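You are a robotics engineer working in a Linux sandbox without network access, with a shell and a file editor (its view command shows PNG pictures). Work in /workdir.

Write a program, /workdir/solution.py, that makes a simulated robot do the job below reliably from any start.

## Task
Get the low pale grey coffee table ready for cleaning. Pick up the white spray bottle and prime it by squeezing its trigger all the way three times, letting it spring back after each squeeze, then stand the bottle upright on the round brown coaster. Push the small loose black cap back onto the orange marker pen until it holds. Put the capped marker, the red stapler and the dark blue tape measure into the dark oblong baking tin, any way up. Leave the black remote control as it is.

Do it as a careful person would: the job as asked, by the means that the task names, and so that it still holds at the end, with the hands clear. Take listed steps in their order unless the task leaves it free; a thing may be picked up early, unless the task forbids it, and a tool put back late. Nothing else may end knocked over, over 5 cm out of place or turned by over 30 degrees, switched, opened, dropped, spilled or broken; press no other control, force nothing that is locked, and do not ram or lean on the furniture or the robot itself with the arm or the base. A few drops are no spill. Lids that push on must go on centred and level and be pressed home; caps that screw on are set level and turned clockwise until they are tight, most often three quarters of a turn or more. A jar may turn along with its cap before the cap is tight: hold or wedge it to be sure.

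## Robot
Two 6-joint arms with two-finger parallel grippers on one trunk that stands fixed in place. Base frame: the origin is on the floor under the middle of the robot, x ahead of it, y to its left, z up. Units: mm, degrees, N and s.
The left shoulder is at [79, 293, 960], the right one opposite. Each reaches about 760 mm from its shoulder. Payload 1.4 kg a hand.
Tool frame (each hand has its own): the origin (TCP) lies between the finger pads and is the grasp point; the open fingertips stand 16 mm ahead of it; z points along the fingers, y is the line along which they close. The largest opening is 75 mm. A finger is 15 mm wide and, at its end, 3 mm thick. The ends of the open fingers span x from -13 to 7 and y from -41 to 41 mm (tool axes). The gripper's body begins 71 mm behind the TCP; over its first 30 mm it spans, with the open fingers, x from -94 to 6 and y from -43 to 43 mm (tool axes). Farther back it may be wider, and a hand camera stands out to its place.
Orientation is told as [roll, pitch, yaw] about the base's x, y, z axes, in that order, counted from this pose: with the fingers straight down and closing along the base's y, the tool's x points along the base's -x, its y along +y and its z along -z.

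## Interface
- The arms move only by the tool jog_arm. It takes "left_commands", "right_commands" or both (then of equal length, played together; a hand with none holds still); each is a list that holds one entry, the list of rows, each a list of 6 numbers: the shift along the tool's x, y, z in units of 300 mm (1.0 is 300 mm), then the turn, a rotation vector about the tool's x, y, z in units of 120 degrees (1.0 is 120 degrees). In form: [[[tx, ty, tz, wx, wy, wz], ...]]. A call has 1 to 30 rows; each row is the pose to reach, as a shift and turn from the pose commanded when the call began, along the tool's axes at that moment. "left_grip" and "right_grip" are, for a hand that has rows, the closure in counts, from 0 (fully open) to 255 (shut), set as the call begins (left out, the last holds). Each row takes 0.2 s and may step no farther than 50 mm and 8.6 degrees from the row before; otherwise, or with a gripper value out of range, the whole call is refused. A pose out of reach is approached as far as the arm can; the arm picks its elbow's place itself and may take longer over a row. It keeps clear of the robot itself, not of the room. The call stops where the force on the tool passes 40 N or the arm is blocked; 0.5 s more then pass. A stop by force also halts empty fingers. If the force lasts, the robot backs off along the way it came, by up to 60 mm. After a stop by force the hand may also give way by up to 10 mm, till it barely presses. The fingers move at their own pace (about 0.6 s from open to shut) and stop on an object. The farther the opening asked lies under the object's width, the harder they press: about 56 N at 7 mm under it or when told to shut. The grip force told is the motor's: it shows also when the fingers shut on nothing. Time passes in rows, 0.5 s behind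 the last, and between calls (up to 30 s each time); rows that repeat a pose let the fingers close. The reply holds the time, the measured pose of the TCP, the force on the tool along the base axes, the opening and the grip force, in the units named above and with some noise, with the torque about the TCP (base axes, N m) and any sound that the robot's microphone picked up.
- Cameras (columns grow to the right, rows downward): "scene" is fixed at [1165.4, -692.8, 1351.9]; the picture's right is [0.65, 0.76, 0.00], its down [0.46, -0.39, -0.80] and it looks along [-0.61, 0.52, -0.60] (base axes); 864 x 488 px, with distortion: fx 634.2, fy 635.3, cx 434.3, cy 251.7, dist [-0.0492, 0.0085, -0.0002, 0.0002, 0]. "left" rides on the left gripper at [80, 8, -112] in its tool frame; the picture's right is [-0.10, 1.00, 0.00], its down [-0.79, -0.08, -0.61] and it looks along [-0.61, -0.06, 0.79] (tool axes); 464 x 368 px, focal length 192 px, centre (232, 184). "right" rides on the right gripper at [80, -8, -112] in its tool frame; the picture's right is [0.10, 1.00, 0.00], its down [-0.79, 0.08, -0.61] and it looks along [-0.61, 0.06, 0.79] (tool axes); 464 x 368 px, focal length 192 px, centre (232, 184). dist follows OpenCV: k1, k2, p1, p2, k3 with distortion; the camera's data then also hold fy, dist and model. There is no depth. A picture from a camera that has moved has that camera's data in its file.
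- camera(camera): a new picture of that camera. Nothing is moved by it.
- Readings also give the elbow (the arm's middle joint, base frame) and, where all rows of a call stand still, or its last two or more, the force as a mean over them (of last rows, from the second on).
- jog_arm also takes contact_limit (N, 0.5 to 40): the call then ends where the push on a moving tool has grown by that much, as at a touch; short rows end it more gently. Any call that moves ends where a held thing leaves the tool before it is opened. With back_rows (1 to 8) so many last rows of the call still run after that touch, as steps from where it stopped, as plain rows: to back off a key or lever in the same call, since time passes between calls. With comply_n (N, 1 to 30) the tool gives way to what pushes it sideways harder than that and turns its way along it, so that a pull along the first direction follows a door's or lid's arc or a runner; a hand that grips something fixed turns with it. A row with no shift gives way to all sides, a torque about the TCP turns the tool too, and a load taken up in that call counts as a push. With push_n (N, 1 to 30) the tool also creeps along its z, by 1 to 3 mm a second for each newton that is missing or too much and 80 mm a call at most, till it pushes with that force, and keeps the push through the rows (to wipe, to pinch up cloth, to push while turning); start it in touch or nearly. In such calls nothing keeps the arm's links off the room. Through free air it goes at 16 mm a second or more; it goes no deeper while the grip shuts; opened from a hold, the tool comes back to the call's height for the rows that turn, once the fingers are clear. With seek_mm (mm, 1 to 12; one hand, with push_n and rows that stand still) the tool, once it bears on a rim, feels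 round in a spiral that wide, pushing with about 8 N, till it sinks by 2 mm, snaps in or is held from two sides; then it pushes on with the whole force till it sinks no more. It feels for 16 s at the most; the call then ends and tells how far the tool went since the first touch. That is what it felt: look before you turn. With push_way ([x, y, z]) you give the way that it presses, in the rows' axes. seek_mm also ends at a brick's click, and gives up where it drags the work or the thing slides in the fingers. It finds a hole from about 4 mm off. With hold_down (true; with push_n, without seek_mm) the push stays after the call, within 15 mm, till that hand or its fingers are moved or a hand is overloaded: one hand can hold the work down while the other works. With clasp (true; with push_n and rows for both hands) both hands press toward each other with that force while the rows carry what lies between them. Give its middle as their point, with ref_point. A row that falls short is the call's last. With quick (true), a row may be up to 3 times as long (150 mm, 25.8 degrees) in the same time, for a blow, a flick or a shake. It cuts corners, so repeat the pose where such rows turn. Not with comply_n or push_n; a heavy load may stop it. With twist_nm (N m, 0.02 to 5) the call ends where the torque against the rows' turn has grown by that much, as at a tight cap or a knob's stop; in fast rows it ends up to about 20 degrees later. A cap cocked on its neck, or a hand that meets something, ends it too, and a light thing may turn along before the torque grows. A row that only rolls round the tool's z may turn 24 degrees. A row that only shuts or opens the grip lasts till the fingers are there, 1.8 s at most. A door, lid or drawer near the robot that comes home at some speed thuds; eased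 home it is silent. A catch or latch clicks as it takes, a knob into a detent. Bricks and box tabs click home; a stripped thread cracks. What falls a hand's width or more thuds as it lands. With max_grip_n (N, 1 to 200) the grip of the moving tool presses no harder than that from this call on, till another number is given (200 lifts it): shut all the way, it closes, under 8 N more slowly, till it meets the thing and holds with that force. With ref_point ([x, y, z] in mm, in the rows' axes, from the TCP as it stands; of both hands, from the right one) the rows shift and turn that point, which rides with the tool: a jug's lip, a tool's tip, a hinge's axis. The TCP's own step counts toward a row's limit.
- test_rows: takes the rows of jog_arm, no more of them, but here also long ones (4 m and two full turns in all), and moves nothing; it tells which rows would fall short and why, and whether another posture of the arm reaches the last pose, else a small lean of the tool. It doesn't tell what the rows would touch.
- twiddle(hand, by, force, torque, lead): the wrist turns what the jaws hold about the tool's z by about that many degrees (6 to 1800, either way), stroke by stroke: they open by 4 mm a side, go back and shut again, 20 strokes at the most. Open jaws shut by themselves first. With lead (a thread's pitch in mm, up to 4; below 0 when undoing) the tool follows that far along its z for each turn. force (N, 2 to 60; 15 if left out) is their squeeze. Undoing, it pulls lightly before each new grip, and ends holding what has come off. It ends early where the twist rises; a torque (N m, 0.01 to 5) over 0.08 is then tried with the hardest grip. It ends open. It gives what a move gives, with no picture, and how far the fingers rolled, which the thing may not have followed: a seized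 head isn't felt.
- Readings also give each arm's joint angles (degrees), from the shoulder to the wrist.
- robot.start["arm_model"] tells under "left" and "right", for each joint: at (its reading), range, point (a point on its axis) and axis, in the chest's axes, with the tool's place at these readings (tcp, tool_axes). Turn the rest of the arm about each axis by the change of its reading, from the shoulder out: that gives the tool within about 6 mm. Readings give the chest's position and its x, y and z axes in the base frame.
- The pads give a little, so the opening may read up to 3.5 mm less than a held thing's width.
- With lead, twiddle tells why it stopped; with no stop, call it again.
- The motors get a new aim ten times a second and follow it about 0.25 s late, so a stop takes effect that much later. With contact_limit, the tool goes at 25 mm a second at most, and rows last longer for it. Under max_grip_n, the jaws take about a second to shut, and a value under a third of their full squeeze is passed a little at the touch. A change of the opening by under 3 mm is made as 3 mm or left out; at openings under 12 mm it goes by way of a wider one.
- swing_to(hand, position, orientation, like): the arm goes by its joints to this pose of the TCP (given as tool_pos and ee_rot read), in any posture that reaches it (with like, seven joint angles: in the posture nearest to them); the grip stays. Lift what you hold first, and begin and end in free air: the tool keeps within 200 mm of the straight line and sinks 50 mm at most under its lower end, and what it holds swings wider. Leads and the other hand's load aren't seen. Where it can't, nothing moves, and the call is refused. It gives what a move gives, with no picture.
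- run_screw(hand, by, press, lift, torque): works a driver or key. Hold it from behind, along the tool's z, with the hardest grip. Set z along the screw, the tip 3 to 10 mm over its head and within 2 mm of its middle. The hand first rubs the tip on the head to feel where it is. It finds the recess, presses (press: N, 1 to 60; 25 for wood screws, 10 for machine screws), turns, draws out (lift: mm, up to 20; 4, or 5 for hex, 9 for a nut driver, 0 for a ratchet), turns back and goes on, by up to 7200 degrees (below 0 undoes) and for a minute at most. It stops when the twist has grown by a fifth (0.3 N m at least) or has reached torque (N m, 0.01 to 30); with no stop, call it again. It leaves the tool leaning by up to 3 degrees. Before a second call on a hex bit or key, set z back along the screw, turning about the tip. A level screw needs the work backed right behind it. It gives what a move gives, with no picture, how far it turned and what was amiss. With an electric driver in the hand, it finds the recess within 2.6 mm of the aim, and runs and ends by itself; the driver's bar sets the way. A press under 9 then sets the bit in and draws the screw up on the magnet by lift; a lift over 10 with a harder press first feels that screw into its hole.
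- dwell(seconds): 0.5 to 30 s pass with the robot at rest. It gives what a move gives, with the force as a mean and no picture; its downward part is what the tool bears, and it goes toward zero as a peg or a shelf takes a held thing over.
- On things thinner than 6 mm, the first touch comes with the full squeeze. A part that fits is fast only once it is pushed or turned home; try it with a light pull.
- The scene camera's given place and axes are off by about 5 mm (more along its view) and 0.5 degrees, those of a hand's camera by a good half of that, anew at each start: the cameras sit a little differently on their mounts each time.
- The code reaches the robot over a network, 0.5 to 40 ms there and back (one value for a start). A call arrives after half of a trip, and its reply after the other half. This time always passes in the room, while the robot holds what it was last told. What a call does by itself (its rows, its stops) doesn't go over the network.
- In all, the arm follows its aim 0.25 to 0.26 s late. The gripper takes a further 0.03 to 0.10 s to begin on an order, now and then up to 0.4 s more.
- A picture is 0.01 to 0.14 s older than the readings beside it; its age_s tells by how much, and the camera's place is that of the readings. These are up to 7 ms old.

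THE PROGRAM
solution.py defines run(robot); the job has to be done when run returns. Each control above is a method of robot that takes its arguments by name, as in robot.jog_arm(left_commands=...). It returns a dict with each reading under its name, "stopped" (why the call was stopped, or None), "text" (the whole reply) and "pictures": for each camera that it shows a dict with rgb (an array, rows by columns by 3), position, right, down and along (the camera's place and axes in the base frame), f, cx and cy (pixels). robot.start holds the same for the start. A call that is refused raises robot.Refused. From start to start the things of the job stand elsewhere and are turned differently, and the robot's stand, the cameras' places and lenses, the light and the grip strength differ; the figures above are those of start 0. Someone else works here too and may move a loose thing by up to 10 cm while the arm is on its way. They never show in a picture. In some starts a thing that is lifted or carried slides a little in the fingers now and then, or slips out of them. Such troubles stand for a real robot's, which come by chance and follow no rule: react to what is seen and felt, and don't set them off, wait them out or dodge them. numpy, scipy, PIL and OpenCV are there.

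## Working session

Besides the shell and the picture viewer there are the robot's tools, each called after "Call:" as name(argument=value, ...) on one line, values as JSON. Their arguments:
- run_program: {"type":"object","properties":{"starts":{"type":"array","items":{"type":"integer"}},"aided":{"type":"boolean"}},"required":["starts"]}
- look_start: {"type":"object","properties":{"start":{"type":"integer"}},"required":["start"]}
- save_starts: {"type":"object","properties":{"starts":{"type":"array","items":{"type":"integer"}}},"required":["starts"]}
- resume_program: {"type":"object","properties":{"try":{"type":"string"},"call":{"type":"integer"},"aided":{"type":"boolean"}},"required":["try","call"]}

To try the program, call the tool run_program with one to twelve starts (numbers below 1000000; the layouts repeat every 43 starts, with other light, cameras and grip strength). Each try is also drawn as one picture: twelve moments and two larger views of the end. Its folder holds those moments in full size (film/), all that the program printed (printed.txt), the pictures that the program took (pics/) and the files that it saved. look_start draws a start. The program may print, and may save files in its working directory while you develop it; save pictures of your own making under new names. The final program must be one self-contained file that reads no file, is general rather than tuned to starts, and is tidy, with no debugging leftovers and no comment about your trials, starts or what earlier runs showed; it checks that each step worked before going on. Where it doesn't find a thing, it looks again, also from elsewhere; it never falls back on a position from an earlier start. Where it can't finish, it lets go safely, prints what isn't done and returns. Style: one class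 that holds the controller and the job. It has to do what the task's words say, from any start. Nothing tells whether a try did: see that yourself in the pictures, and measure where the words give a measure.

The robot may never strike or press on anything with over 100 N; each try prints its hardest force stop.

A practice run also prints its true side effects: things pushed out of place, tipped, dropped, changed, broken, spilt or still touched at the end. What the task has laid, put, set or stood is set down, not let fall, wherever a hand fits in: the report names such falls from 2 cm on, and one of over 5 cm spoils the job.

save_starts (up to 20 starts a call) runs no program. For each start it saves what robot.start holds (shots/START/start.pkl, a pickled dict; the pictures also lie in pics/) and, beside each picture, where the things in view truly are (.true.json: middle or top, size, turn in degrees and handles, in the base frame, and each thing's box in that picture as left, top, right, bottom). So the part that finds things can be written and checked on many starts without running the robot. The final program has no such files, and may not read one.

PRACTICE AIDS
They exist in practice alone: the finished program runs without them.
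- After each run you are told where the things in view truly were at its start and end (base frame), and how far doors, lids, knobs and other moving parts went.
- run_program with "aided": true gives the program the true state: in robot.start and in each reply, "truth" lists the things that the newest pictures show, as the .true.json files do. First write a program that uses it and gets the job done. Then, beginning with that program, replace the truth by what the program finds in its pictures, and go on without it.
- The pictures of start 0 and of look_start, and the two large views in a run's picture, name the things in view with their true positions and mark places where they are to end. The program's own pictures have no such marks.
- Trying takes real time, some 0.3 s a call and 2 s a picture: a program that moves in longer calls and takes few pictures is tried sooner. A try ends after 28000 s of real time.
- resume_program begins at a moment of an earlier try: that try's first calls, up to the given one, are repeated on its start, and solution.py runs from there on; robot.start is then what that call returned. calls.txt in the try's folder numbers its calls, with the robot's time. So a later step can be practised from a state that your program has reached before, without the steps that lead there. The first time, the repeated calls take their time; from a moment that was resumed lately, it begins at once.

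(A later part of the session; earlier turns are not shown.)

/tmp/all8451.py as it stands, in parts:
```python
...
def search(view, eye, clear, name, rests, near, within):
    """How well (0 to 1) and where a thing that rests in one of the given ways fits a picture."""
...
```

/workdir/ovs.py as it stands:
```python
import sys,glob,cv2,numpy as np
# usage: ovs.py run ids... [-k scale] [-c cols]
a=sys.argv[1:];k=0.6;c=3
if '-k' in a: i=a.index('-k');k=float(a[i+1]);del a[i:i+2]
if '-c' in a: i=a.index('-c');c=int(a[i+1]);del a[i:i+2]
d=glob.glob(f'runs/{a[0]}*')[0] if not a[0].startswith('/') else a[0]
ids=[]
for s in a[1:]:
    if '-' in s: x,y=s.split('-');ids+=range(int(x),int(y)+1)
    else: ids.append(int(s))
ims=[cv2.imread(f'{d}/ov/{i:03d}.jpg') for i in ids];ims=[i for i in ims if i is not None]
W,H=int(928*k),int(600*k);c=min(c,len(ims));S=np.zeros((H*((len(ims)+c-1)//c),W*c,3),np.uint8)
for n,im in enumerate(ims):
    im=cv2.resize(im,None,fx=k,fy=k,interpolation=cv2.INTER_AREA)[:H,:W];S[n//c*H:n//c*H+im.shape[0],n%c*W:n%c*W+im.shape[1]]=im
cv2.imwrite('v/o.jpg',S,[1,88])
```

Call:
run_program(starts=[865,872,873,874,875,876,877,878,879,880,881,882])

```text
start 865: the program ran to its end; ended at 375 s after 316 calls; force stops 0; side effects: none; picture: runs/055_start865/film.png
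truly, at the start (base frame, mm): spray bottle middle [520.0, -4.0, 587.0], turned -70.0 degrees; spray bottle trigger middle [508.0, 31.0, 677.0], turned to -0.0 degrees (shut 0.0, open 20.0); coaster middle [511.0, -157.0, 455.0], turned -49.0 degrees; marker pen middle [348.0, -151.0, 459.0], turned 107.0 degrees; loaf tin middle [318.0, 40.0, 487.0], turned -91.0 degrees; stapler middle [279.0, -274.0, 468.0], turned 96.0 degrees; tape measure middle [325.0, 207.0, 485.0], turned 161.0 degrees; stapler arm middle [279.0, -273.0, 493.0], turned to -0.0 degrees (shut 0.0, open 9.0); remote control middle [606.0, -300.0, 461.0], turned 60.0 degrees; coffee table middle [416.0, 150.0, 225.0], turned 0.0 degrees; marker cap middle [231.0, -100.0, 467.0], turned 0.0 degrees
truly, at the end (base frame, mm): spray bottle middle [512.0, -169.0, 593.0], turned -68.0 degrees; spray bottle trigger middle [498.0, -135.0, 683.0], turned to -0.0 degrees (shut 0.0, open 20.0); coaster middle [511.0, -157.0, 455.0], turned -49.0 degrees; marker pen middle [297.0, 67.0, 463.0], turned 0.0 degrees; loaf tin middle [318.0, 40.0, 487.0], turned -91.0 degrees; stapler middle [330.0, 58.0, 472.0], turned 89.0 degrees; tape measure middle [319.0, -44.0, 489.0], turned 179.0 degrees
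truly, parts that move: spray bottle trigger turns from 0 (shut) to 20 (open) degrees: -0 at the start, -0 to 20 on the way, -0 at the end; stapler arm turns from 0 (shut) to 9 (open) degrees: -0 at the start, -0 to -0 on the way, -0 at the end
The job is done.

start 872: the program ran to its end; ended at 366 s after 342 calls; force stops 0; side effects: none; picture: runs/055_start872/film.png
truly, at the start (base frame, mm): spray bottle middle [603.0, 213.0, 587.0], turned 34.0 degrees; spray bottle trigger middle [572.0, 192.0, 677.0], turned to -0.0 degrees (shut 0.0, open 20.0); coaster middle [667.0, 97.0, 455.0], turned 105.0 degrees; marker pen middle [531.0, -55.0, 459.0], turned 153.0 degrees; loaf tin middle [313.0, 37.0, 487.0], turned -18.0 degrees; stapler middle [567.0, -218.0, 468.0], turned -116.0 degrees; tape measure middle [386.0, 245.0, 485.0], turned 45.0 degrees; marker cap middle [412.0, -101.0, 467.0], turned 45.0 degrees; stapler arm middle [566.0, -219.0, 493.0], turned to -0.0 degrees (shut 0.0, open 9.0); coffee table middle [366.0, 206.0, 225.0], turned 45.0 degrees
truly, at the end (base frame, mm): spray bottle middle [668.0, 93.0, 593.0], turned -16.0 degrees; spray bottle trigger middle [633.0, 104.0, 683.0], turned to -0.0 degrees (shut 0.0, open 20.0); coaster middle [667.0, 97.0, 455.0], turned 105.0 degrees; marker pen middle [291.0, 24.0, 463.0], turned -108.0 degrees; loaf tin middle [314.0, 36.0, 487.0], turned -18.0 degrees; stapler middle [297.0, 52.0, 472.0], turned 161.0 degrees; tape measure middle [392.0, 7.0, 489.0], turned -108.0 degrees
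truly, parts that move: spray bottle trigger turns from 0 (shut) to 20 (open) degrees: -0 at the start, -0 to 20 on the way, -0 at the end; stapler arm turns from 0 (shut) to 9 (open) degrees: -0 at the start, -0 to -0 on the way, -0 at the end
The job is done.

start 873: the program ran to its end; ended at 405 s after 371 calls; force stops 0; side effects: none; picture: runs/055_start873/film.png
truly, at the start (base frame, mm): spray bottle middle [303.0, -130.0, 587.0], turned -32.0 degrees; spray bottle trigger middle [272.0, -110.0, 677.0], turned to -0.0 degrees (shut 0.0, open 20.0); coaster middle [283.0, 118.0, 455.0], turned 99.0 degrees; marker pen middle [485.0, 101.0, 459.0], turned -73.0 degrees; loaf tin middle [528.0, -77.0, 487.0], turned 6.0 degrees; stapler middle [552.0, 264.0, 468.0], turned 6.0 degrees; tape measure middle [498.0, -317.0, 485.0], turned 67.0 degrees; stapler arm middle [553.0, 264.0, 493.0], turned to -0.0 degrees (shut 0.0, open 9.0); coffee table middle [417.0, -200.0, 225.0], turned 180.0 degrees; remote control middle [227.0, 250.0, 461.0], turned -120.0 degrees; marker cap middle [602.0, 50.0, 467.0], turned 180.0 degrees
truly, at the end (base frame, mm): spray bottle middle [282.0, 121.0, 593.0], turned -29.0 degrees; spray bottle trigger middle [250.0, 140.0, 683.0], turned to -0.0 degrees (shut 0.0, open 20.0); coaster middle [283.0, 118.0, 455.0], turned 99.0 degrees; marker pen middle [547.0, -50.0, 463.0], turned -83.0 degrees; loaf tin middle [528.0, -77.0, 487.0], turned 6.0 degrees; stapler middle [549.0, -84.0, 472.0], turned 5.0 degrees; tape measure middle [450.0, -78.0, 489.0], turned 94.0 degrees
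truly, parts that move: spray bottle trigger turns from 0 (shut) to 20 (open) degrees: -0 at the start, -0 to 20 on the way, -0 at the end; stapler arm turns from 0 (shut) to 9 (open) degrees: -0 at the start, -0 to -0 on the way, -0 at the end
The job is done.

start 874: the program ran to its end; ended at 397 s after 330 calls; force stops 0; side effects: none; picture: runs/055_start874/film.png
truly, at the start (base frame, mm): spray bottle middle [652.0, -66.0, 587.0], turned -41.0 degrees; spray bottle trigger middle [624.0, -43.0, 677.0], turned to -0.0 degrees (shut 0.0, open 20.0); coaster middle [626.0, -243.0, 455.0], turned -93.0 degrees; marker pen middle [437.0, -234.0, 459.0], turned 107.0 degrees; loaf tin middle [380.0, -63.0, 487.0], turned 0.0 degrees; stapler middle [370.0, -499.0, 468.0], turned 90.0 degrees; tape measure middle [369.0, 68.0, 485.0], turned -83.0 degrees; marker cap middle [320.0, -183.0, 467.0], turned 0.0 degrees; stapler arm middle [370.0, -498.0, 493.0], turned to -0.0 degrees (shut 0.0, open 9.0)
truly, at the end (base frame, mm): spray bottle middle [620.0, -243.0, 593.0], turned 3.0 degrees; spray bottle trigger middle [584.0, -245.0, 683.0], turned to -0.0 degrees (shut 0.0, open 20.0); coaster middle [626.0, -243.0, 455.0], turned -93.0 degrees; marker pen middle [410.0, -80.0, 463.0], turned -88.0 degrees; loaf tin middle [380.0, -63.0, 487.0], turned 0.0 degrees; stapler middle [411.0, -43.0, 472.0], turned 180.0 degrees; tape measure middle [306.0, -61.0, 489.0], turned -91.0 degrees
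truly, parts that move: spray bottle trigger turns from 0 (shut) to 20 (open) degrees: -0 at the start, -0 to 20 on the way, -0 at the end; stapler arm turns from 0 (shut) to 9 (open) degrees: -0 at the start, -0 to -0 on the way, -0 at the end
The job is done.

start 875: the program ran to its end; ended at 378 s after 346 calls; force stops 0; side effects: none; picture: runs/055_start875/film.png
truly, at the start (base frame, mm): spray bottle middle [586.0, 78.0, 587.0], turned 141.0 degrees; spray bottle trigger middle [614.0, 55.0, 677.0], turned to -0.0 degrees (shut 0.0, open 20.0); coaster middle [550.0, -85.0, 455.0], turned 57.0 degrees; marker pen middle [397.0, -101.0, 459.0], turned 107.0 degrees; loaf tin middle [355.0, 138.0, 487.0], turned 153.0 degrees; stapler middle [371.0, -247.0, 468.0], turned 56.0 degrees; tape measure middle [354.0, 313.0, 485.0], turned 179.0 degrees; stapler arm middle [372.0, -246.0, 493.0], turned to -0.0 degrees (shut 0.0, open 9.0); marker cap middle [280.0, -50.0, 467.0], turned 0.0 degrees; coffee table middle [465.0, 200.0, 225.0], turned 0.0 degrees; remote control middle [655.0, -250.0, 461.0], turned 60.0 degrees
truly, at the end (base frame, mm): spray bottle middle [551.0, -85.0, 593.0], turned 143.0 degrees; spray bottle trigger middle [581.0, -106.0, 683.0], turned to -0.0 degrees (shut 0.0, open 20.0); coaster middle [550.0, -85.0, 455.0], turned 57.0 degrees; marker pen middle [324.0, 127.0, 463.0], turned 63.0 degrees; loaf tin middle [356.0, 137.0, 487.0], turned 154.0 degrees; stapler middle [342.0, 161.0, 472.0], turned -24.0 degrees; tape measure middle [427.0, 96.0, 489.0], turned 63.0 degrees
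truly, parts that move: spray bottle trigger turns from 0 (shut) to 20 (open) degrees: -0 at the start, -0 to 20 on the way, -0 at the end; stapler arm turns from 0 (shut) to 9 (open) degrees: -0 at the start, -0 to -0 on the way, -0 at the end
Mishaps: the stapler was not where it had been
The job is done.

start 876: the program ran to its end; ended at 373 s after 324 calls; force stops 0; side effects: none; picture: runs/055_start876/film.png
truly, at the start (base frame, mm): spray bottle middle [588.0, 238.0, 587.0], turned 73.0 degrees; spray bottle trigger middle [578.0, 203.0, 677.0], turned to -0.0 degrees (shut 0.0, open 20.0); coaster middle [599.0, -46.0, 455.0], turned -69.0 degrees; marker pen middle [437.0, -66.0, 459.0], turned 107.0 degrees; loaf tin middle [380.0, 105.0, 487.0], turned 0.0 degrees; stapler middle [387.0, -278.0, 468.0], turned 134.0 degrees; tape measure middle [359.0, 243.0, 485.0], turned -84.0 degrees; coffee table middle [505.0, 235.0, 225.0], turned 0.0 degrees; marker cap middle [320.0, -15.0, 467.0], turned 0.0 degrees; stapler arm middle [386.0, -277.0, 493.0], turned to -0.0 degrees (shut 0.0, open 9.0)
truly, at the end (base frame, mm): spray bottle middle [607.0, -48.0, 593.0], turned -2.0 degrees; spray bottle trigger middle [570.0, -47.0, 683.0], turned to -0.0 degrees (shut 0.0, open 20.0); coaster middle [599.0, -46.0, 455.0], turned -69.0 degrees; marker pen middle [350.0, 135.0, 463.0], turned 92.0 degrees; loaf tin middle [380.0, 105.0, 487.0], turned 0.0 degrees; stapler middle [354.0, 94.0, 472.0], turned 180.0 degrees; tape measure middle [453.0, 102.0, 489.0], turned -88.0 degrees
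truly, parts that move: spray bottle trigger turns from 0 (shut) to 20 (open) degrees: -0 at the start, -0 to 20 on the way, -0 at the end; stapler arm turns from 0 (shut) to 9 (open) degrees: -0 at the start, -0 to -0 on the way, -0 at the end
Mishaps: the pen doesn't show in front of the cap
The job is done.

start 877: the program ran to its end; ended at 467 s after 454 calls; force stops 0; side effects: none; picture: runs/055_start877/film.png
truly, at the start (base frame, mm): spray bottle middle [653.0, 64.0, 587.0], turned -174.0 degrees; spray bottle trigger middle [690.0, 68.0, 677.0], turned to -0.0 degrees (shut 0.0, open 20.0); coaster middle [729.0, -156.0, 455.0], turned -101.0 degrees; marker pen middle [538.0, -151.0, 459.0], turned 107.0 degrees; loaf tin middle [429.0, 8.0, 487.0], turned -180.0 degrees; stapler middle [562.0, -287.0, 468.0], turned -176.0 degrees; tape measure middle [377.0, 124.0, 485.0], turned 164.0 degrees; stapler arm middle [561.0, -287.0, 493.0], turned to -0.0 degrees (shut 0.0, open 9.0); marker cap middle [421.0, -100.0, 467.0], turned 0.0 degrees; coffee table middle [606.0, 150.0, 225.0], turned 0.0 degrees
truly, at the end (base frame, mm): spray bottle middle [738.0, -151.0, 593.0], turned 168.0 degrees; spray bottle trigger middle [773.0, -159.0, 683.0], turned to -0.0 degrees (shut 0.0, open 20.0); coaster middle [729.0, -156.0, 455.0], turned -101.0 degrees; marker pen middle [449.0, 20.0, 463.0], turned 93.0 degrees; loaf tin middle [429.0, 8.0, 487.0], turned -180.0 degrees; stapler middle [458.0, -10.0, 472.0], turned -179.0 degrees; tape measure middle [354.0, -3.0, 489.0], turned 90.0 degrees
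truly, parts that move: spray bottle trigger turns from 0 (shut) to 20 (open) degrees: -0 at the start, -0 to 20 on the way, -0 at the end; stapler arm turns from 0 (shut) to 9 (open) degrees: -0 at the start, -0 to -0 on the way, -0 at the end
The job is done.

start 878: the program ran to its end; ended at 389 s after 345 calls; force stops 0; side effects: none; picture: runs/055_start878/film.png
truly, at the start (base frame, mm): spray bottle middle [631.0, 178.0, 587.0], turned 25.0 degrees; spray bottle trigger middle [597.0, 163.0, 677.0], turned to -0.0 degrees (shut 0.0, open 20.0); coaster middle [653.0, -64.0, 455.0], turned 9.0 degrees; marker pen middle [487.0, -46.0, 459.0], turned 107.0 degrees; loaf tin middle [469.0, 231.0, 487.0], turned 92.0 degrees; stapler middle [335.0, -158.0, 468.0], turned -3.0 degrees; tape measure middle [350.0, 311.0, 485.0], turned -41.0 degrees; stapler arm middle [336.0, -158.0, 493.0], turned to -0.0 degrees (shut 0.0, open 9.0); marker cap middle [370.0, 5.0, 467.0], turned 0.0 degrees; coffee table middle [555.0, 255.0, 225.0], turned 0.0 degrees
truly, at the end (base frame, mm): spray bottle middle [653.0, -70.0, 593.0], turned -29.0 degrees; coaster middle [653.0, -64.0, 455.0], turned 9.0 degrees; marker pen middle [500.0, 198.0, 463.0], turned -179.0 degrees; loaf tin middle [469.0, 231.0, 487.0], turned 91.0 degrees; stapler middle [459.0, 206.0, 472.0], turned -89.0 degrees; tape measure middle [478.0, 307.0, 489.0], turned 1.0 degrees; stapler arm middle [459.0, 205.0, 497.0], turned to -0.0 degrees (shut 0.0, open 9.0)
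truly, parts that move: spray bottle trigger turns from 0 (shut) to 20 (open) degrees: -0 at the start, -0 to 20 on the way, -0 at the end; stapler arm turns from 0 (shut) to 9 (open) degrees: -0 at the start, -0 to -0 on the way, -0 at the end
The job is done.

start 879: the program ran to its end; ended at 318 s after 284 calls; force stops 0; side effects: none; picture: runs/055_start879/film.png
truly, at the start (base frame, mm): spray bottle middle [564.0, 148.0, 587.0], turned -141.0 degrees; spray bottle trigger middle [593.0, 170.0, 677.0], turned to -0.0 degrees (shut 0.0, open 20.0); coaster middle [629.0, -45.0, 455.0], turned 54.0 degrees; marker pen middle [437.0, -99.0, 459.0], turned 107.0 degrees; loaf tin middle [329.0, 80.0, 487.0], turned -167.0 degrees; stapler middle [323.0, -326.0, 468.0], turned -110.0 degrees; tape measure middle [311.0, 232.0, 485.0], turned -44.0 degrees; marker cap middle [320.0, -48.0, 467.0], turned 0.0 degrees; stapler arm middle [323.0, -327.0, 493.0], turned to -0.0 degrees (shut 0.0, open 9.0); coffee table middle [505.0, 202.0, 225.0], turned 0.0 degrees
truly, at the end (base frame, mm): spray bottle middle [632.0, -44.0, 593.0], turned 162.0 degrees; spray bottle trigger middle [667.0, -55.0, 683.0], turned to -0.0 degrees (shut 0.0, open 20.0); coaster middle [629.0, -45.0, 455.0], turned 54.0 degrees; marker pen middle [298.0, 88.0, 463.0], turned 104.0 degrees; loaf tin middle [329.0, 79.0, 487.0], turned -167.0 degrees; stapler middle [312.0, 60.0, 472.0], turned -167.0 degrees; tape measure middle [407.0, 94.0, 489.0], turned -76.0 degrees
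truly, parts that move: spray bottle trigger turns from 0 (shut) to 20 (open) degrees: -0 at the start, -0 to 20 on the way, -0 at the end; stapler arm turns from 0 (shut) to 9 (open) degrees: -0 at the start, -0 to 0.2 on the way, -0 at the end
The job is done.

start 880: the program ran to its end; ended at 797 s after 819 calls; force stops 0; side effects: none; picture: runs/055_start880/film.png
truly, at the start (base frame, mm): spray bottle middle [662.0, -115.0, 587.0], turned 42.0 degrees; spray bottle trigger middle [635.0, -139.0, 677.0], turned to -0.0 degrees (shut 0.0, open 20.0); coaster middle [673.0, -264.0, 455.0], turned 158.0 degrees; marker pen middle [437.0, -324.0, 459.0], turned 107.0 degrees; loaf tin middle [376.0, -161.0, 487.0], turned 168.0 degrees; stapler middle [281.0, -441.0, 468.0], turned 124.0 degrees; tape measure middle [430.0, -38.0, 485.0], turned 172.0 degrees; stapler arm middle [280.0, -440.0, 493.0], turned to -0.0 degrees (shut 0.0, open 9.0); marker cap middle [320.0, -273.0, 467.0], turned 0.0 degrees; coffee table middle [505.0, -23.0, 225.0], turned 0.0 degrees
truly, at the end (base frame, mm): spray bottle middle [675.0, -260.0, 593.0], turned 1.0 degrees; spray bottle trigger middle [638.0, -261.0, 683.0], turned to -0.0 degrees (shut 0.0, open 20.0); coaster middle [673.0, -264.0, 455.0], turned 158.0 degrees; marker pen middle [412.0, -152.0, 463.0], turned -102.0 degrees; loaf tin middle [376.0, -161.0, 487.0], turned 168.0 degrees; stapler middle [403.0, -180.0, 472.0], turned 168.0 degrees; tape measure middle [301.0, -145.0, 489.0], turned -101.0 degrees; stapler arm middle [402.0, -180.0, 497.0], turned to -0.0 degrees (shut 0.0, open 9.0)
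truly, parts that move: spray bottle trigger turns from 0 (shut) to 20 (open) degrees: -0 at the start, -0 to 20 on the way, -0 at the end; stapler arm turns from 0 (shut) to 9 (open) degrees: -0 at the start, -0 to -0 on the way, -0 at the end
Mishaps: the pen slipped from the fingers; the pen has been moved; the arm can't follow its path; the cap doesn't hold
The job is done.

start 881: the program ran to its end; ended at 331 s after 292 calls; force stops 0; side effects: none; picture: runs/055_start881/film.png
truly, at the start (base frame, mm): spray bottle middle [633.0, 164.0, 587.0], turned -15.0 degrees; spray bottle trigger middle [597.0, 173.0, 677.0], turned to -0.0 degrees (shut 0.0, open 20.0); coaster middle [662.0, -29.0, 455.0], turned 73.0 degrees; marker pen middle [417.0, -51.0, 459.0], turned 107.0 degrees; loaf tin middle [360.0, 120.0, 487.0], turned 0.0 degrees; stapler middle [391.0, -271.0, 468.0], turned -42.0 degrees; tape measure middle [276.0, 321.0, 485.0], turned 96.0 degrees; marker cap middle [300.0, 0.0, 467.0], turned 0.0 degrees; coffee table middle [485.0, 250.0, 225.0], turned 0.0 degrees; stapler arm middle [392.0, -272.0, 493.0], turned to -0.0 degrees (shut 0.0, open 9.0)
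truly, at the end (base frame, mm): spray bottle middle [663.0, -29.0, 593.0], turned -36.0 degrees; spray bottle trigger middle [634.0, -8.0, 683.0], turned to -0.0 degrees (shut 0.0, open 20.0); coaster middle [662.0, -29.0, 455.0], turned 73.0 degrees; marker pen middle [379.0, 134.0, 463.0], turned 88.0 degrees; loaf tin middle [360.0, 120.0, 487.0], turned 0.0 degrees; stapler middle [375.0, 106.0, 472.0], turned -1.0 degrees; tape measure middle [276.0, 115.0, 489.0], turned 90.0 degrees
truly, parts that move: spray bottle trigger turns from 0 (shut) to 20 (open) degrees: -0 at the start, -0 to 20 on the way, -0 at the end; stapler arm turns from 0 (shut) to 9 (open) degrees: -0 at the start, -0 to -0 on the way, -0 at the end
The job is done.

start 882: the program ran to its end; ended at 391 s after 340 calls; force stops 0; side effects: none; picture: runs/055_start882/film.png
truly, at the start (base frame, mm): spray bottle middle [649.0, 119.0, 587.0], turned 142.0 degrees; spray bottle trigger middle [678.0, 97.0, 677.0], turned to -0.0 degrees (shut 0.0, open 20.0); coaster middle [602.0, -133.0, 455.0], turned 4.0 degrees; marker pen middle [437.0, -119.0, 459.0], turned 108.0 degrees; loaf tin middle [426.0, 87.0, 487.0], turned -156.0 degrees; stapler middle [287.0, -232.0, 468.0], turned -160.0 degrees; tape measure middle [442.0, 268.0, 485.0], turned 133.0 degrees; stapler arm middle [286.0, -232.0, 493.0], turned to -0.0 degrees (shut 0.0, open 9.0); coffee table middle [505.0, 182.0, 225.0], turned 0.0 degrees; marker cap middle [320.0, -68.0, 467.0], turned 0.0 degrees
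truly, at the end (base frame, mm): spray bottle middle [603.0, -133.0, 593.0], turned 138.0 degrees; spray bottle trigger middle [630.0, -158.0, 683.0], turned to -0.0 degrees (shut 0.0, open 20.0); coaster middle [602.0, -133.0, 455.0], turned 4.0 degrees; marker pen middle [306.0, 109.0, 463.0], turned -66.0 degrees; loaf tin middle [338.0, 99.0, 487.0], turned -156.0 degrees; stapler middle [324.0, 77.0, 472.0], turned -156.0 degrees; tape measure middle [414.0, 125.0, 489.0], turned 114.0 degrees
truly, parts that move: spray bottle trigger turns from 0 (shut) to 20 (open) degrees: -0 at the start, -0 to 20 on the way, -0 at the end; stapler arm turns from 0 (shut) to 9 (open) degrees: -0 at the start, -0 to -0 on the way, -0 at the end
Mishaps: the tin was not where it had been
The job is done.
```

View /workdir/v/o.jpg

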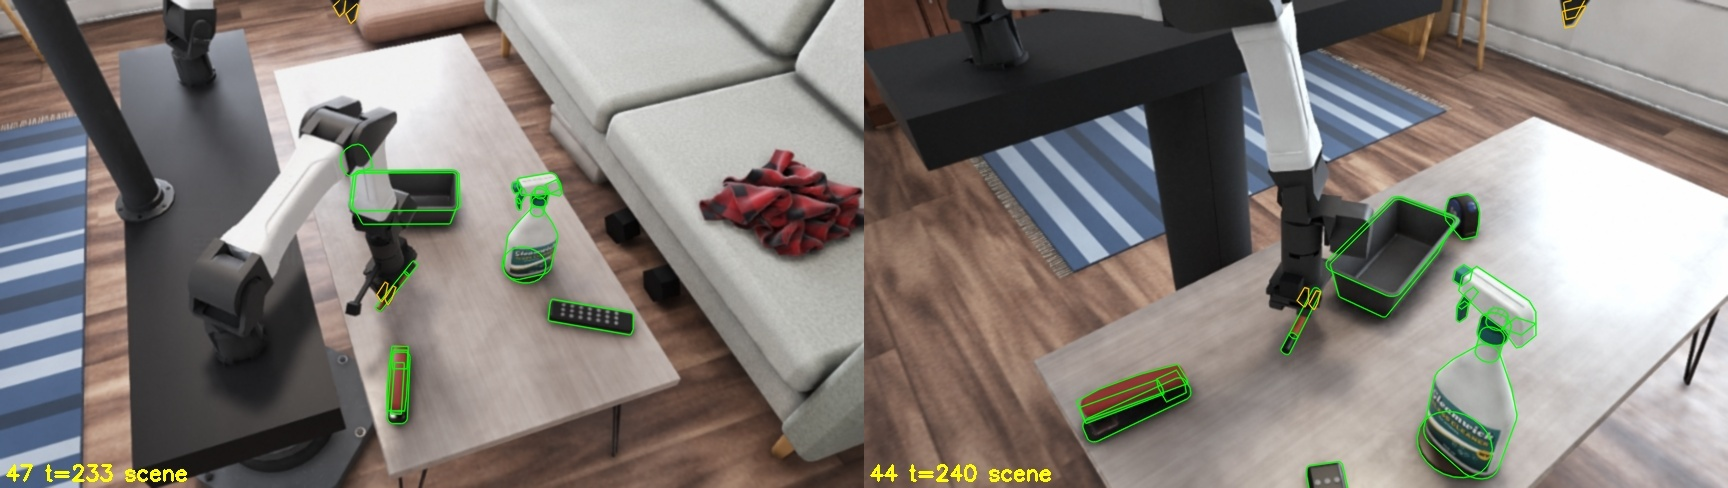

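```bash
cd /workdir; grep "TROUBLE\|line up\|seat \|push \|pull \|take \|mating\|relay\|slide\|STOP\|lay \| tip " runs/055_start880/log.txt | cut -c1-190 | sed -n 1,200p
```

```text
  65.5 take bottle right off [ 0.13 -0.01  0.08  0.38  1.23 -0.27] grip [  0. 128.   0.   0.   0. 254.]
 125.7 lay bottle right off [-0.27 -0.33 -0.04 -2.5   2.08  0.54]
 149.8 take pen right off [ 0.19 -0.02 -0.07 -0.92 -1.72 -0.18] grip [  0.  70.   0. -12.   0. -10.]
 152.9 relay pen 3.12
 162.8 lay pen right off [-0.31  0.72  0.57  0.21 -0.68 -0.43]
 184.5 take pen left off [-0.02  0.07 -0.21  0.47  0.06  0.08] grip [-138.    0. -116.  -12.    0.  -46.]
 189.9 STOP stopped in row 5 (left hand): the held thing left the tool; the commanded pose is now the measured one []
 189.9 TROUBLE the pen slipped from the fingers [('cap_pen', 2377), ('fetch_pen_and_cap', 2172), ('fetch', 1914), ('take', 1787), ('grasp', 1760), ('make_way', 1397), ('move', 1347), ('drive
 204.4 TROUBLE the pen has been moved [('cap_pen', 2377), ('fetch_pen_and_cap', 2172), ('fetch', 1914), ('take', 1787), ('grasp', 1765), ('confirm', 1727)]
 217.0 TROUBLE the pen has been moved [('cap_pen', 2377), ('fetch_pen_and_cap', 2172), ('fetch', 1914), ('take', 1787), ('grasp', 1765), ('confirm', 1727)]
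 225.6 take pen left off [ 0.01  0.17  0.14  1.28  0.47 -0.09] grip [  0.  90.   0. -11.   0. -35.]
 246.9 take cap right off [ 0.41 -0.15 -0.08 -0.26 -1.13 -0.16] grip [-99. 129.  18.   0.   0.  10.]
 249.8 mating plan 6.18 (1.0, array([-11.42,  61.09, 117.94,  19.19,  41.77,  67.83]), array([ 41.88,  68.26, 106.52, -24.12, -38.84,  92.76]))
 267.6 tip (0.77, 1.0, 0.1, array([ 0.1, -0.4,  0. ,  0.4,  0.6, -0.2]))
 267.6 line up True 12.1 60.8
 270.6 tip (0.83, 1.0, 0.1, array([-0.3, -0.2,  0. ,  0.4,  0.4, -0.2]))
 270.6 line up True 2.0 36.4
 272.7 tip (0.83, 1.0, 0.1, array([ 0. , -0.3,  0. ,  0.6,  0.9, -0.2]))
 272.7 line up True 1.3 26.2
 274.8 slide [ 1.4 19.7]
 276.1 slide [ 0.2 13.2]
 277.7 slide [1.1 5.7]
 279.0 seat 0 [ 2.8 -2.3]
 281.6 push 6 [ 3.3 -4.6]
 284.1 push 9 [ 3.5 -5.5]
 286.7 push 12 [ 2.6 -6.7]
 289.3 push 15 [ 2.8 -8.3]
 291.9 push 18 [ 2.  -9.3]
 294.7 push 21 [  1.3 -10.5]
 297.3 push 24 [  0.6 -11.4]
 299.9 push 27 [  3.5 -13.4]
 306.2 tip (0.78, 1.0, 0.0, array([ 0.2,  0.3,  0. ,  0. ,  0.5, -0.1]))
 306.2 line up True 1.7 33.5
 308.4 tip (0.76, 1.0, 0.1, array([ 0.1,  0.6,  0. ,  0.1,  0.9, -0.2]))
 308.4 line up True 1.1 36.2
 310.5 tip (0.78, 1.0, 0.1, array([ 0.5, -0.1,  0. , -0. , -0. , -0.3]))
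 310.5 line up True 5.1 27.0
 312.7 tip (0.83, 1.0, 0.0, array([-0.1, -0.1,  0. ,  0.3,  0.5, -0.2]))
 312.7 line up True 2.3 26.2
 314.9 tip (0.78, 0.98, 0.0, array([-0.2,  0.1,  0. ,  0.1,  0.4, -0.2]))
 314.9 line up True 2.6 24.1
 316.5 tip (0.82, 1.0, 0.1, array([ 0.1,  0.3,  0. ,  0.3,  0.9, -0. ]))
 316.5 line up True 2.5 23.7
 318.1 tip (0.81, 1.0, 0.1, array([-0. , -0.2,  0. ,  0.7,  1. , -0.1]))
 318.1 line up True 0.6 23.3
 320.6 slide [ 0.4 19.1]
 322.5 slide [ 0.8 13.6]
 324.1 slide [1.5 7.2]
 325.4 seat 0 [ 4.8 -3.2]
 328.0 push 6 [ 6.5 -5.5]
 330.5 push 9 [ 5.3 -7.2]
 333.1 push 12 [ 5.3 -8.3]
 335.7 push 15 [ 5.7 -8.7]
 338.2 push 18 [  4.5 -10. ]
 340.8 push 21 [  3.9 -10.6]
 343.4 push 24 [  4.2 -11.9]
 346.0 push 27 [  5.1 -13.4]
 348.7 push 30 [  5.5 -14.4]
 355.5 tip (0.8, 1.0, 0.0, array([ 0.3,  0.3,  0. ,  0.1,  0.5, -0.2]))
 355.5 line up True 6.1 32.4
 357.7 tip (0.8, 1.0, 0.1, array([ 0.2,  0.1,  0. ,  0.4,  0.9, -0.2]))
 357.7 line up True 2.1 35.3
 359.8 tip (0.79, 1.0, 0.0, array([ 0.3, -0.2,  0. ,  0.1,  0.1, -0.2]))
 359.8 line up True 2.7 28.8
 361.8 tip (0.78, 1.0, 0.1, array([ 0.3, -0. ,  0. ,  0.1,  0.3, -0.3]))
 361.8 line up True 1.3 26.3
 364.5 slide [ 1.2 19.3]
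 365.9 slide [ 2.1 12.7]
 367.4 slide [2.  6.5]
 368.8 seat 0 [ 7.3 -3.8]
 372.7 tip (0.82, 1.0, 0.0, array([-0.1,  0.1,  0. ,  0.1,  0.2, -0.2]))
 372.7 line up True 5.7 32.3
 375.0 tip (0.73, 1.0, 0.1, array([-0.1, -0.3,  0. ,  0.5,  0.6, -0.2]))
 375.0 line up True 2.1 35.8
 377.1 tip (0.83, 1.0, 0.0, array([ 0.1,  0.3,  0. , -0. ,  0.4, -0.2]))
 377.1 line up True 2.6 28.8
 378.9 tip (0.75, 1.0, 0.1, array([ 0.3,  0.1,  0. ,  0.1,  0.5, -0.3]))
 378.9 line up True 1.4 24.4
 381.0 slide [ 1.3 19.1]
 382.3 slide [ 1.8 14.6]
 383.9 slide [1.6 6.6]
 385.2 seat 0 [ 4.3 -2.5]
 387.8 push 6 [ 4.8 -5.7]
 390.3 push 9 [ 4.2 -6.8]
 392.9 push 12 [ 4.1 -8. ]
 395.6 push 15 [ 4.6 -9.3]
 398.1 push 18 [  5.4 -10.6]
 400.7 push 21 [  4.5 -11.4]
 403.3 push 24 [  5.5 -12.9]
 405.8 push 27 [  5.3 -14. ]
 408.4 push 30 [  5.2 -14.8]
 414.9 TROUBLE the cap doesn't hold [('cap_pen', 2395)]
 416.9 relay pen 1.62
 428.7 lay pen left off [ 0.74  0.16 -0.12 -0.85  1.62 -2.51]
 447.9 TROUBLE the pen has been moved [('cap_pen', 2377), ('fetch_pen_and_cap', 2172), ('fetch', 1914), ('take', 1787), ('grasp', 1765), ('confirm', 1727)]
 463.7 take pen left off [ 0.12  0.08 -0.06 -0.67 -0.65 -1.71] grip [-127.    0. -127.  -11.    0.  -35.]
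 467.0 mating plan 5.26 (0.7374143361622386, array([  7.85,  93.73,  58.21,  27.06,  47.67, -60.2 ]), array([ 45.29,  75.69,  91.39, -44.14, -24.73, -85.01]))
 491.2 tip (0.7, 0.89, 1.4, array([-1.6,  1.1,  0. ,  0.7,  3.6, -0.6]))
 491.2 line up True 2.4 60.9
 494.2 tip (0.45, 1.0, 0.8, array([-0.2, -0.7,  0. , -3.3,  0.7, -0. ]))
 494.2 line up False 7.7 36.2
 496.4 tip (0.82, 0.98, 0.1, array([-0.1,  0.5,  0. ,  0.1,  0.5, -0.3]))
 496.4 line up True 5.4 41.1
 498.8 tip (0.71, 1.0, 0.2, array([-0.4,  0.8,  0. , -0.2,  0.1, -0.4]))
 498.8 line up True 3.2 24.6
 500.5 tip (0.67, 0.96, 0.1, array([-0.1,  0.3,  0. , -0.5, -0.6, -0.3]))
 500.5 line up True 1.7 23.5
 502.5 tip (0.69, 1.0, 0.3, array([ 0.2,  1.2,  0. ,  0.2,  1. , -0.5]))
 502.5 line up True 2.3 25.0
 504.9 tip (0.86, 0.98, 0.6, array([-0.4,  1.4,  0. ,  1.1,  1.6, -0.6]))
 504.9 line up True 5.0 25.1
 508.0 slide [ 3.2 18.2]
 509.6 slide [ 3.1 12. ]
 511.1 slide [2.9 6.2]
 512.4 seat 0 [11.3  0.4]
 516.5 tip (0.75, 1.0, 0.2, array([-0.5,  0.7,  0. , -0.2, -0.1, -0.4]))
 516.5 line up True 7.5 34.0
 518.3 tip (0.69, 0.98, 0.3, array([-0.8,  0.4,  0. ,  0.6,  0.5, -0.6]))
 518.3 line up True 3.9 36.8
 520.7 tip (0.67, 0.98, 0.3, array([-1. ,  0.1,  0. ,  0.5,  0.3, -0.7]))
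 520.7 line up True 4.5 27.2
 522.8 tip (0.59, 1.0, 0.1, array([-0.1,  0.6,  0. ,  0.3,  0.4, -0.3]))
 522.8 line up True 2.6 23.4
 524.8 tip (0.89, 1.0, 0.6, array([-0.6,  1.2,  0. ,  1.1,  1.5, -0.6]))
 524.8 line up True 2.1 24.3
 526.8 tip (0.76, 1.0, 0.7, array([-0.9,  1.2,  0. ,  1.2,  1.4, -0.7]))
 526.8 line up True 2.9 23.5
 528.8 tip (0.82, 1.0, 0.3, array([-0.7,  0.7,  0. ,  0.6,  0.7, -0.5]))
 528.8 line up True 1.2 23.2
 531.5 slide [ 3.  19.8]
 533.1 slide [ 1.  13.6]
 534.6 slide [1.7 6.5]
 535.9 seat 0 [ 8.7 -2.6]
 540.0 tip (0.73, 1.0, 0.1, array([-0.7,  0.2,  0. ,  0.1,  0.1, -0.3]))
 540.0 line up True 6.4 35.3
 542.0 tip (0.69, 0.98, 0.3, array([-0.9,  0.7,  0. ,  0.4,  0.7, -0.5]))
 542.0 line up True 1.0 37.1
 544.5 tip (0.65, 1.0, 0.3, array([-1.2, -0.8,  0. ,  0.7, -0.2, -0.4]))
 544.5 line up True 2.2 26.2
 546.7 tip (0.62, 1.0, 0.2, array([-0.4,  0.7,  0. , -0.4, -0.1, -0.5]))
 546.7 line up True 2.0 25.3
 549.1 tip (0.72, 0.94, 0.6, array([ 0.5, -0.5,  0. , -1.9, -2.1, -0.1]))
 549.1 line up True 6.7 25.2
 550.9 tip (0.66, 0.98, 0.1, array([-0. ,  0.3,  0. , -0.2,  0. , -0.4]))
 550.9 line up True 4.9 23.8
 553.2 tip (0.74, 0.98, 0.6, array([-0.8,  1.1,  0. ,  1. ,  1.4, -0.7]))
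 553.2 line up True 7.0 24.4
 557.0 slide [ 3.3 18.8]
 558.5 slide [ 1.  14.7]
 560.1 slide [ 1.7 11.3]
 561.4 seat 0 [3.4 9.1]
 566.0 seat 1 [13.7 -6. ]
 570.3 tip (0.69, 1.0, 0.1, array([-0.4,  0.4,  0. , -0.4, -0.3, -0.4]))
 570.3 line up True 11.5 34.0
 572.3 tip (0.62, 1.0, 0.3, array([ 0.3, -0.2,  0. , -1.3, -1.7, -0.1]))
 572.3 line up True 7.6 36.0
 574.8 tip (0.74, 0.96, 0.1, array([-0.4,  0.4,  0. ,  0.3,  0.4, -0.4]))
 574.8 line up True 3.5 26.1
 576.7 tip (0.77, 1.0, 0.2, array([-0.6,  0.6,  0. ,  0.5,  0.5, -0.4]))
 576.7 line up True 4.6 24.6
 578.9 tip (0.81, 1.0, 0.3, array([-0.8,  0.6,  0. ,  0.7,  0.5, -0.5]))
 578.9 line up True 1.2 24.7
 581.8 slide [ 1.3 19.4]
 583.3 slide [ 2.5 13.3]
 584.8 slide [1.9 7.1]
 586.2 seat 0 [ 7.6 -0.1]
 601.3 lay pen left off [-0.6   0.26  0.12 -0.01  0.01 -0.12]
 621.2 lay cap right off [ 0.12 -0.01  0.07  1.84 -0.08  3.1 ]
 625.6 TROUBLE the cap doesn't hold [('cap_pen', 2395)]
 635.2 take pen right off [-0.01 -0.08 -0.08 -1.54  0.95  0.35] grip [-138.    0. -116.  -12.    0.  -22.]
 653.7 take cap left off [-0.16 -0.    0.06 -0.6  -0.18  1.03] grip [  0. 160.   0.   0.   0.  10.]
 656.8 mating plan 5.53 (1.0, array([  3.72,  87.23,  78.2 ,  37.47, -33.15,  76.94]), array([-38.15,  69.79,  90.37,  -2.19,  20.5 , -95.24]))
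 676.3 tip (0.99, 1.0, 0.1, array([-0.1,  0.5,  0. , -0.5,  0.5,  0.2]))
 676.3 line up True 4.7 60.0
 679.7 tip (1.0, 1.0, 0.0, array([-0.2, -0.2,  0. , -0.1,  0.3,  0.1]))
 679.7 line up True 3.1 36.6
 681.9 tip (0.96, 1.0, 0.1, array([-0.6,  0.3,  0. , -0.8,  0.8,  0.1]))
 681.9 line up True 0.5 25.8
 684.2 slide [ 3.5 19.8]
 685.5 slide [ 0.8 15.9]
 687.1 slide [1.7 8.2]
 688.4 seat 0 [3.  6.3]
 693.0 seat 1 [ 4.5 -3.1]
 695.5 push 6 [ 3.9 -4.6]
 698.1 push 9 [ 2.8 -5.4]
 700.7 push 12 [ 2.  -8.3]
 704.2 pull -1.9 [ 6.3 -0.4]
 728.9 lay marker right off [ 0.19 -0.13 -0.18 -0.92  1.38  0.  ]
 745.4 take stapler right off [-0.22 -0.22 -0.12 -0.16  0.91  1.02] grip [179.  -0.  16.   0.   0.  44.]
 758.7 lay stapler right off [ 0.08  0.92 -0.01  0.46  1.79 -4.2 ]
 773.2 take tape right off [ 0.06 -0.08  0.01 -0.22  0.17 -0.07] grip [-179.    0.   16.    0.    0.   44.]
 788.4 lay tape right off [-0.32  0.41 -0.34  0.46  0.62 -2.51]
```

```bash
cd /workdir; grep "PIC\|nib" runs/055_start880/log.txt | awk '$1>185 && $1<275' | cut -c1-60 | tr '\n' ';'; echo; grep "PIC\|nib" runs/055_start880/log.txt | awk '($1>410 && $1<500) || ($1>595 && $1<680)' | cut -c1-60 | tr '\n' ';'; python - <<'E'
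import re,cv2,numpy as np,glob
ims=[]
for s in (866,870):
    L=open(f'/workdir/runs/051_start{s}/log.txt').read().split('lay marker')[-1]
    n=int(re.search(r'PIC (\d+)',L).group(1))
    ims.append(cv2.imread(f'/workdir/runs/051_start{s}/ov/%03d.jpg'%n))
cv2.imwrite('/workdir/v/p.jpg',np.hstack(ims))
E
```

```text
 187.6 nib 0.03 0.35; 187.6 PIC 40 left; 189.9 PIC 41 scene; 192.2 PIC 42 scene; 197.0 nib 0.12 0.12; 197.0 PIC 43 left; 201.1 nib 0.07 0.07; 201.1 PIC 44 left; 204.4 PIC 45 left; 204.4 PIC 46 scene; 206.9 PIC 47 scene; 210.7 nib -0.11 -0.04; 210.7 PIC 48 left; 213.8 nib -0.14 -0.18; 213.8 nib flipped; 213.8 PIC 49 left; 217.0 nib 0.13 0.31; 217.0 PIC 50 left; 217.0 nib 0.1 0.35; 217.0 PIC 51 scene; 219.9 nib 0.09 0.35; 219.9 PIC 52 left; 222.0 nib 0.1 0.35; 222.0 PIC 53 left; 222.0 nib 0.06 0.35; 222.0 PIC 54 scene; 228.7 nib 0.07 0.35; 228.7 PIC 55 left; 236.8 PIC 56 right; 236.8 nib 0.07 0.35; 236.8 PIC 57 scene; 240.3 PIC 58 right; 240.3 nib 0.06 0.35; 240.3 PIC 59 scene; 249.8 PIC 60 right; 259.5 PIC 61 scene; 259.5 PIC 62 left; 267.6 PIC 63 scene; 267.6 PIC 64 right; 267.6 PIC 65 scene; 267.6 nib 0.18 0.35; 267.6 PIC 66 left; 267.6 PIC 67 right; 270.6 PIC 68 scene; 270.6 nib 0.28 0.35; 270.6 PIC 69 left; 270.6 PIC 70 right; 272.7 PIC 71 scene; 272.7 nib 0.23 0.35; 272.7 PIC 72 left; 272.7 PIC 73 right;
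 416.9 PIC 119 scene; 425.2 nib 0.14 0.35; 425.2 nib 0.17 0.35; 425.2 PIC 120 scene; 425.2 PIC 121 left; 433.1 nib -0.13 0.22; 433.1 PIC 122 left; 442.4 nib -0.18 0.04; 442.4 PIC 123 left; 442.4 nib -0.04 -0.0; 442.4 PIC 124 scene; 444.5 nib -0.2 -0.2; 444.5 nib flipped; 444.5 PIC 125 left; 444.5 nib -0.02 0.17; 444.5 PIC 126 scene; 447.9 nib 0.2 0.35; 447.9 PIC 127 left; 447.9 nib -0.03 0.32; 447.9 PIC 128 scene; 458.3 nib 0.17 0.35; 458.3 PIC 129 left; 460.2 nib 0.15 0.35; 460.2 PIC 130 left; 467.0 nib 0.18 0.35; 467.0 PIC 131 left; 481.5 nib 0.06 0.35; 481.5 nib 0.07 0.35; 481.5 PIC 132 scene; 481.5 PIC 133 left; 491.2 nib 0.09 0.35; 491.2 PIC 134 scene; 491.2 PIC 135 right; 491.2 nib 0.12 0.35; 491.2 PIC 136 scene; 491.2 nib 0.05 0.35; 491.2 PIC 137 left; 491.2 PIC 138 right; 494.2 nib 0.05 0.35; 494.2 PIC 139 scene; 494.2 nib 0.05 0.35; 494.2 PIC 140 left; 494.2 PIC 141 right; 496.4 nib 0.09 0.35; 496.4 PIC 142 scene; 496.4 nib 0.09 0.35; 496.4 PIC 143 left; 496.4 PIC 144 right; 498.8 nib 0.0 0.35; 498.8 PIC 145 scene; 498.8 nib 0.09 0.35; 498.8 PIC 146 left; 498.8 PIC 147 right; 597.9 nib 0.11 0.35; 597.9 PIC 214 scene; 597.9 PIC 215 left; 617.5 nib -0.06 0.29; 617.5 nib -0.01 0.28; 617.5 PIC 216 scene; 617.5 PIC 217 right; 625.6 nib -0.03 0.25; 625.6 PIC 218 scene; 629.3 nib 0.11 0.35; 629.3 PIC 219 right; 629.3 nib -0.11 0.24; 629.3 PIC 220 scene; 631.5 nib 0.06 0.3; 631.5 PIC 221 right; 631.5 PIC 222 scene; 638.3 nib 0.06 0.35; 638.3 PIC 223 right; 647.7 PIC 224 left; 647.7 nib 0.21 0.35; 647.7 PIC 225 scene; 650.0 PIC 226 left; 650.0 nib 0.17 0.35; 650.0 PIC 227 scene; 656.8 PIC 228 left; 672.1 nib 0.15 0.35; 672.1 PIC 229 scene; 672.1 PIC 230 right; 676.3 PIC 231 scene; 676.3 PIC 232 left; 676.3 PIC 233 scene; 676.3 nib 0.17 0.35; 676.3 PIC 234 right; 676.3 PIC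 235 left; 679.7 PIC 236 scene; 679.7 nib 0.1 0.35; 679.7 PIC 237 right; 679.7 PIC 238 left;
```

View /workdir/v/p.jpg

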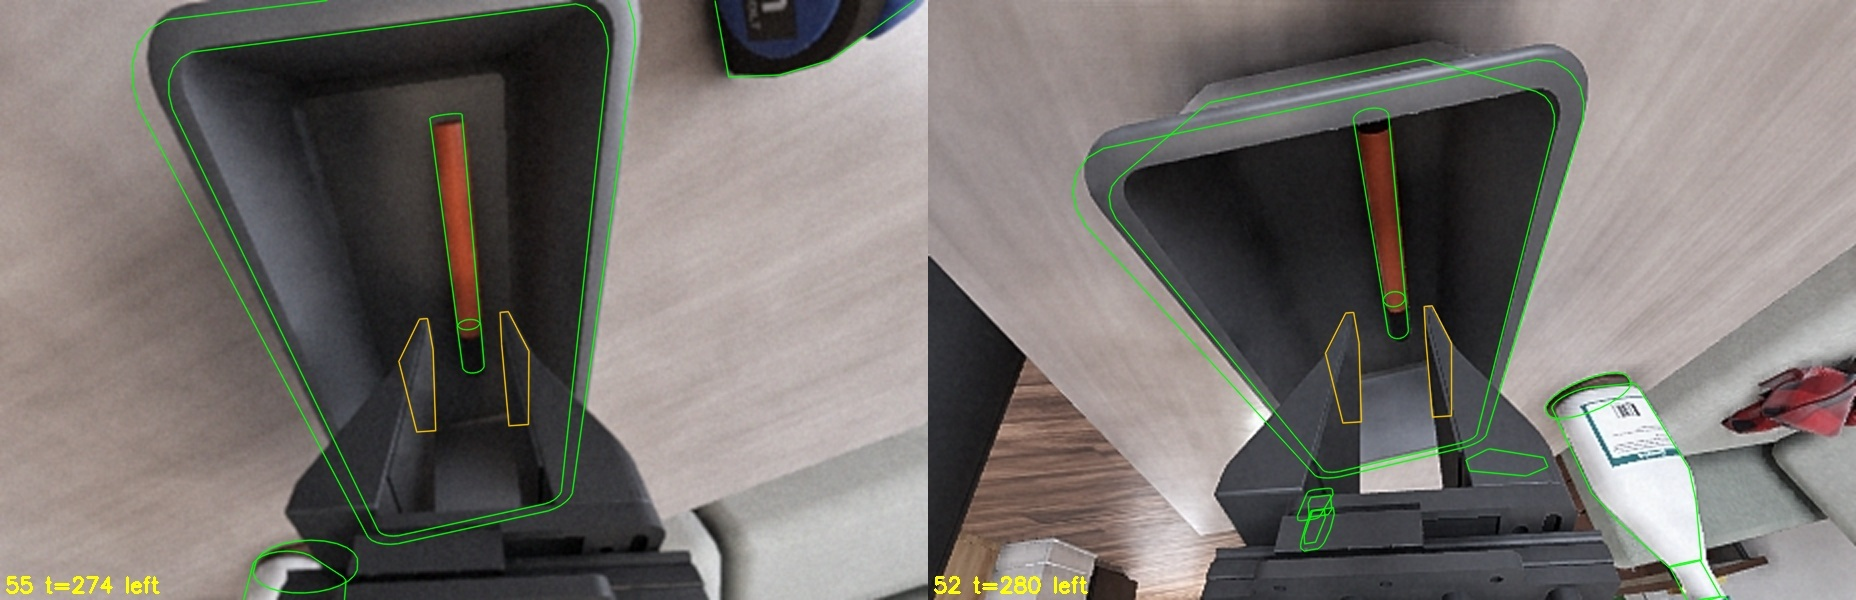

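```bash
cd /workdir; python ovs.py 055_start880 43 44 48 49 52 72 73 122 125 130 146 147 -k 0.7 -c 3
```

```text
(no output)
```

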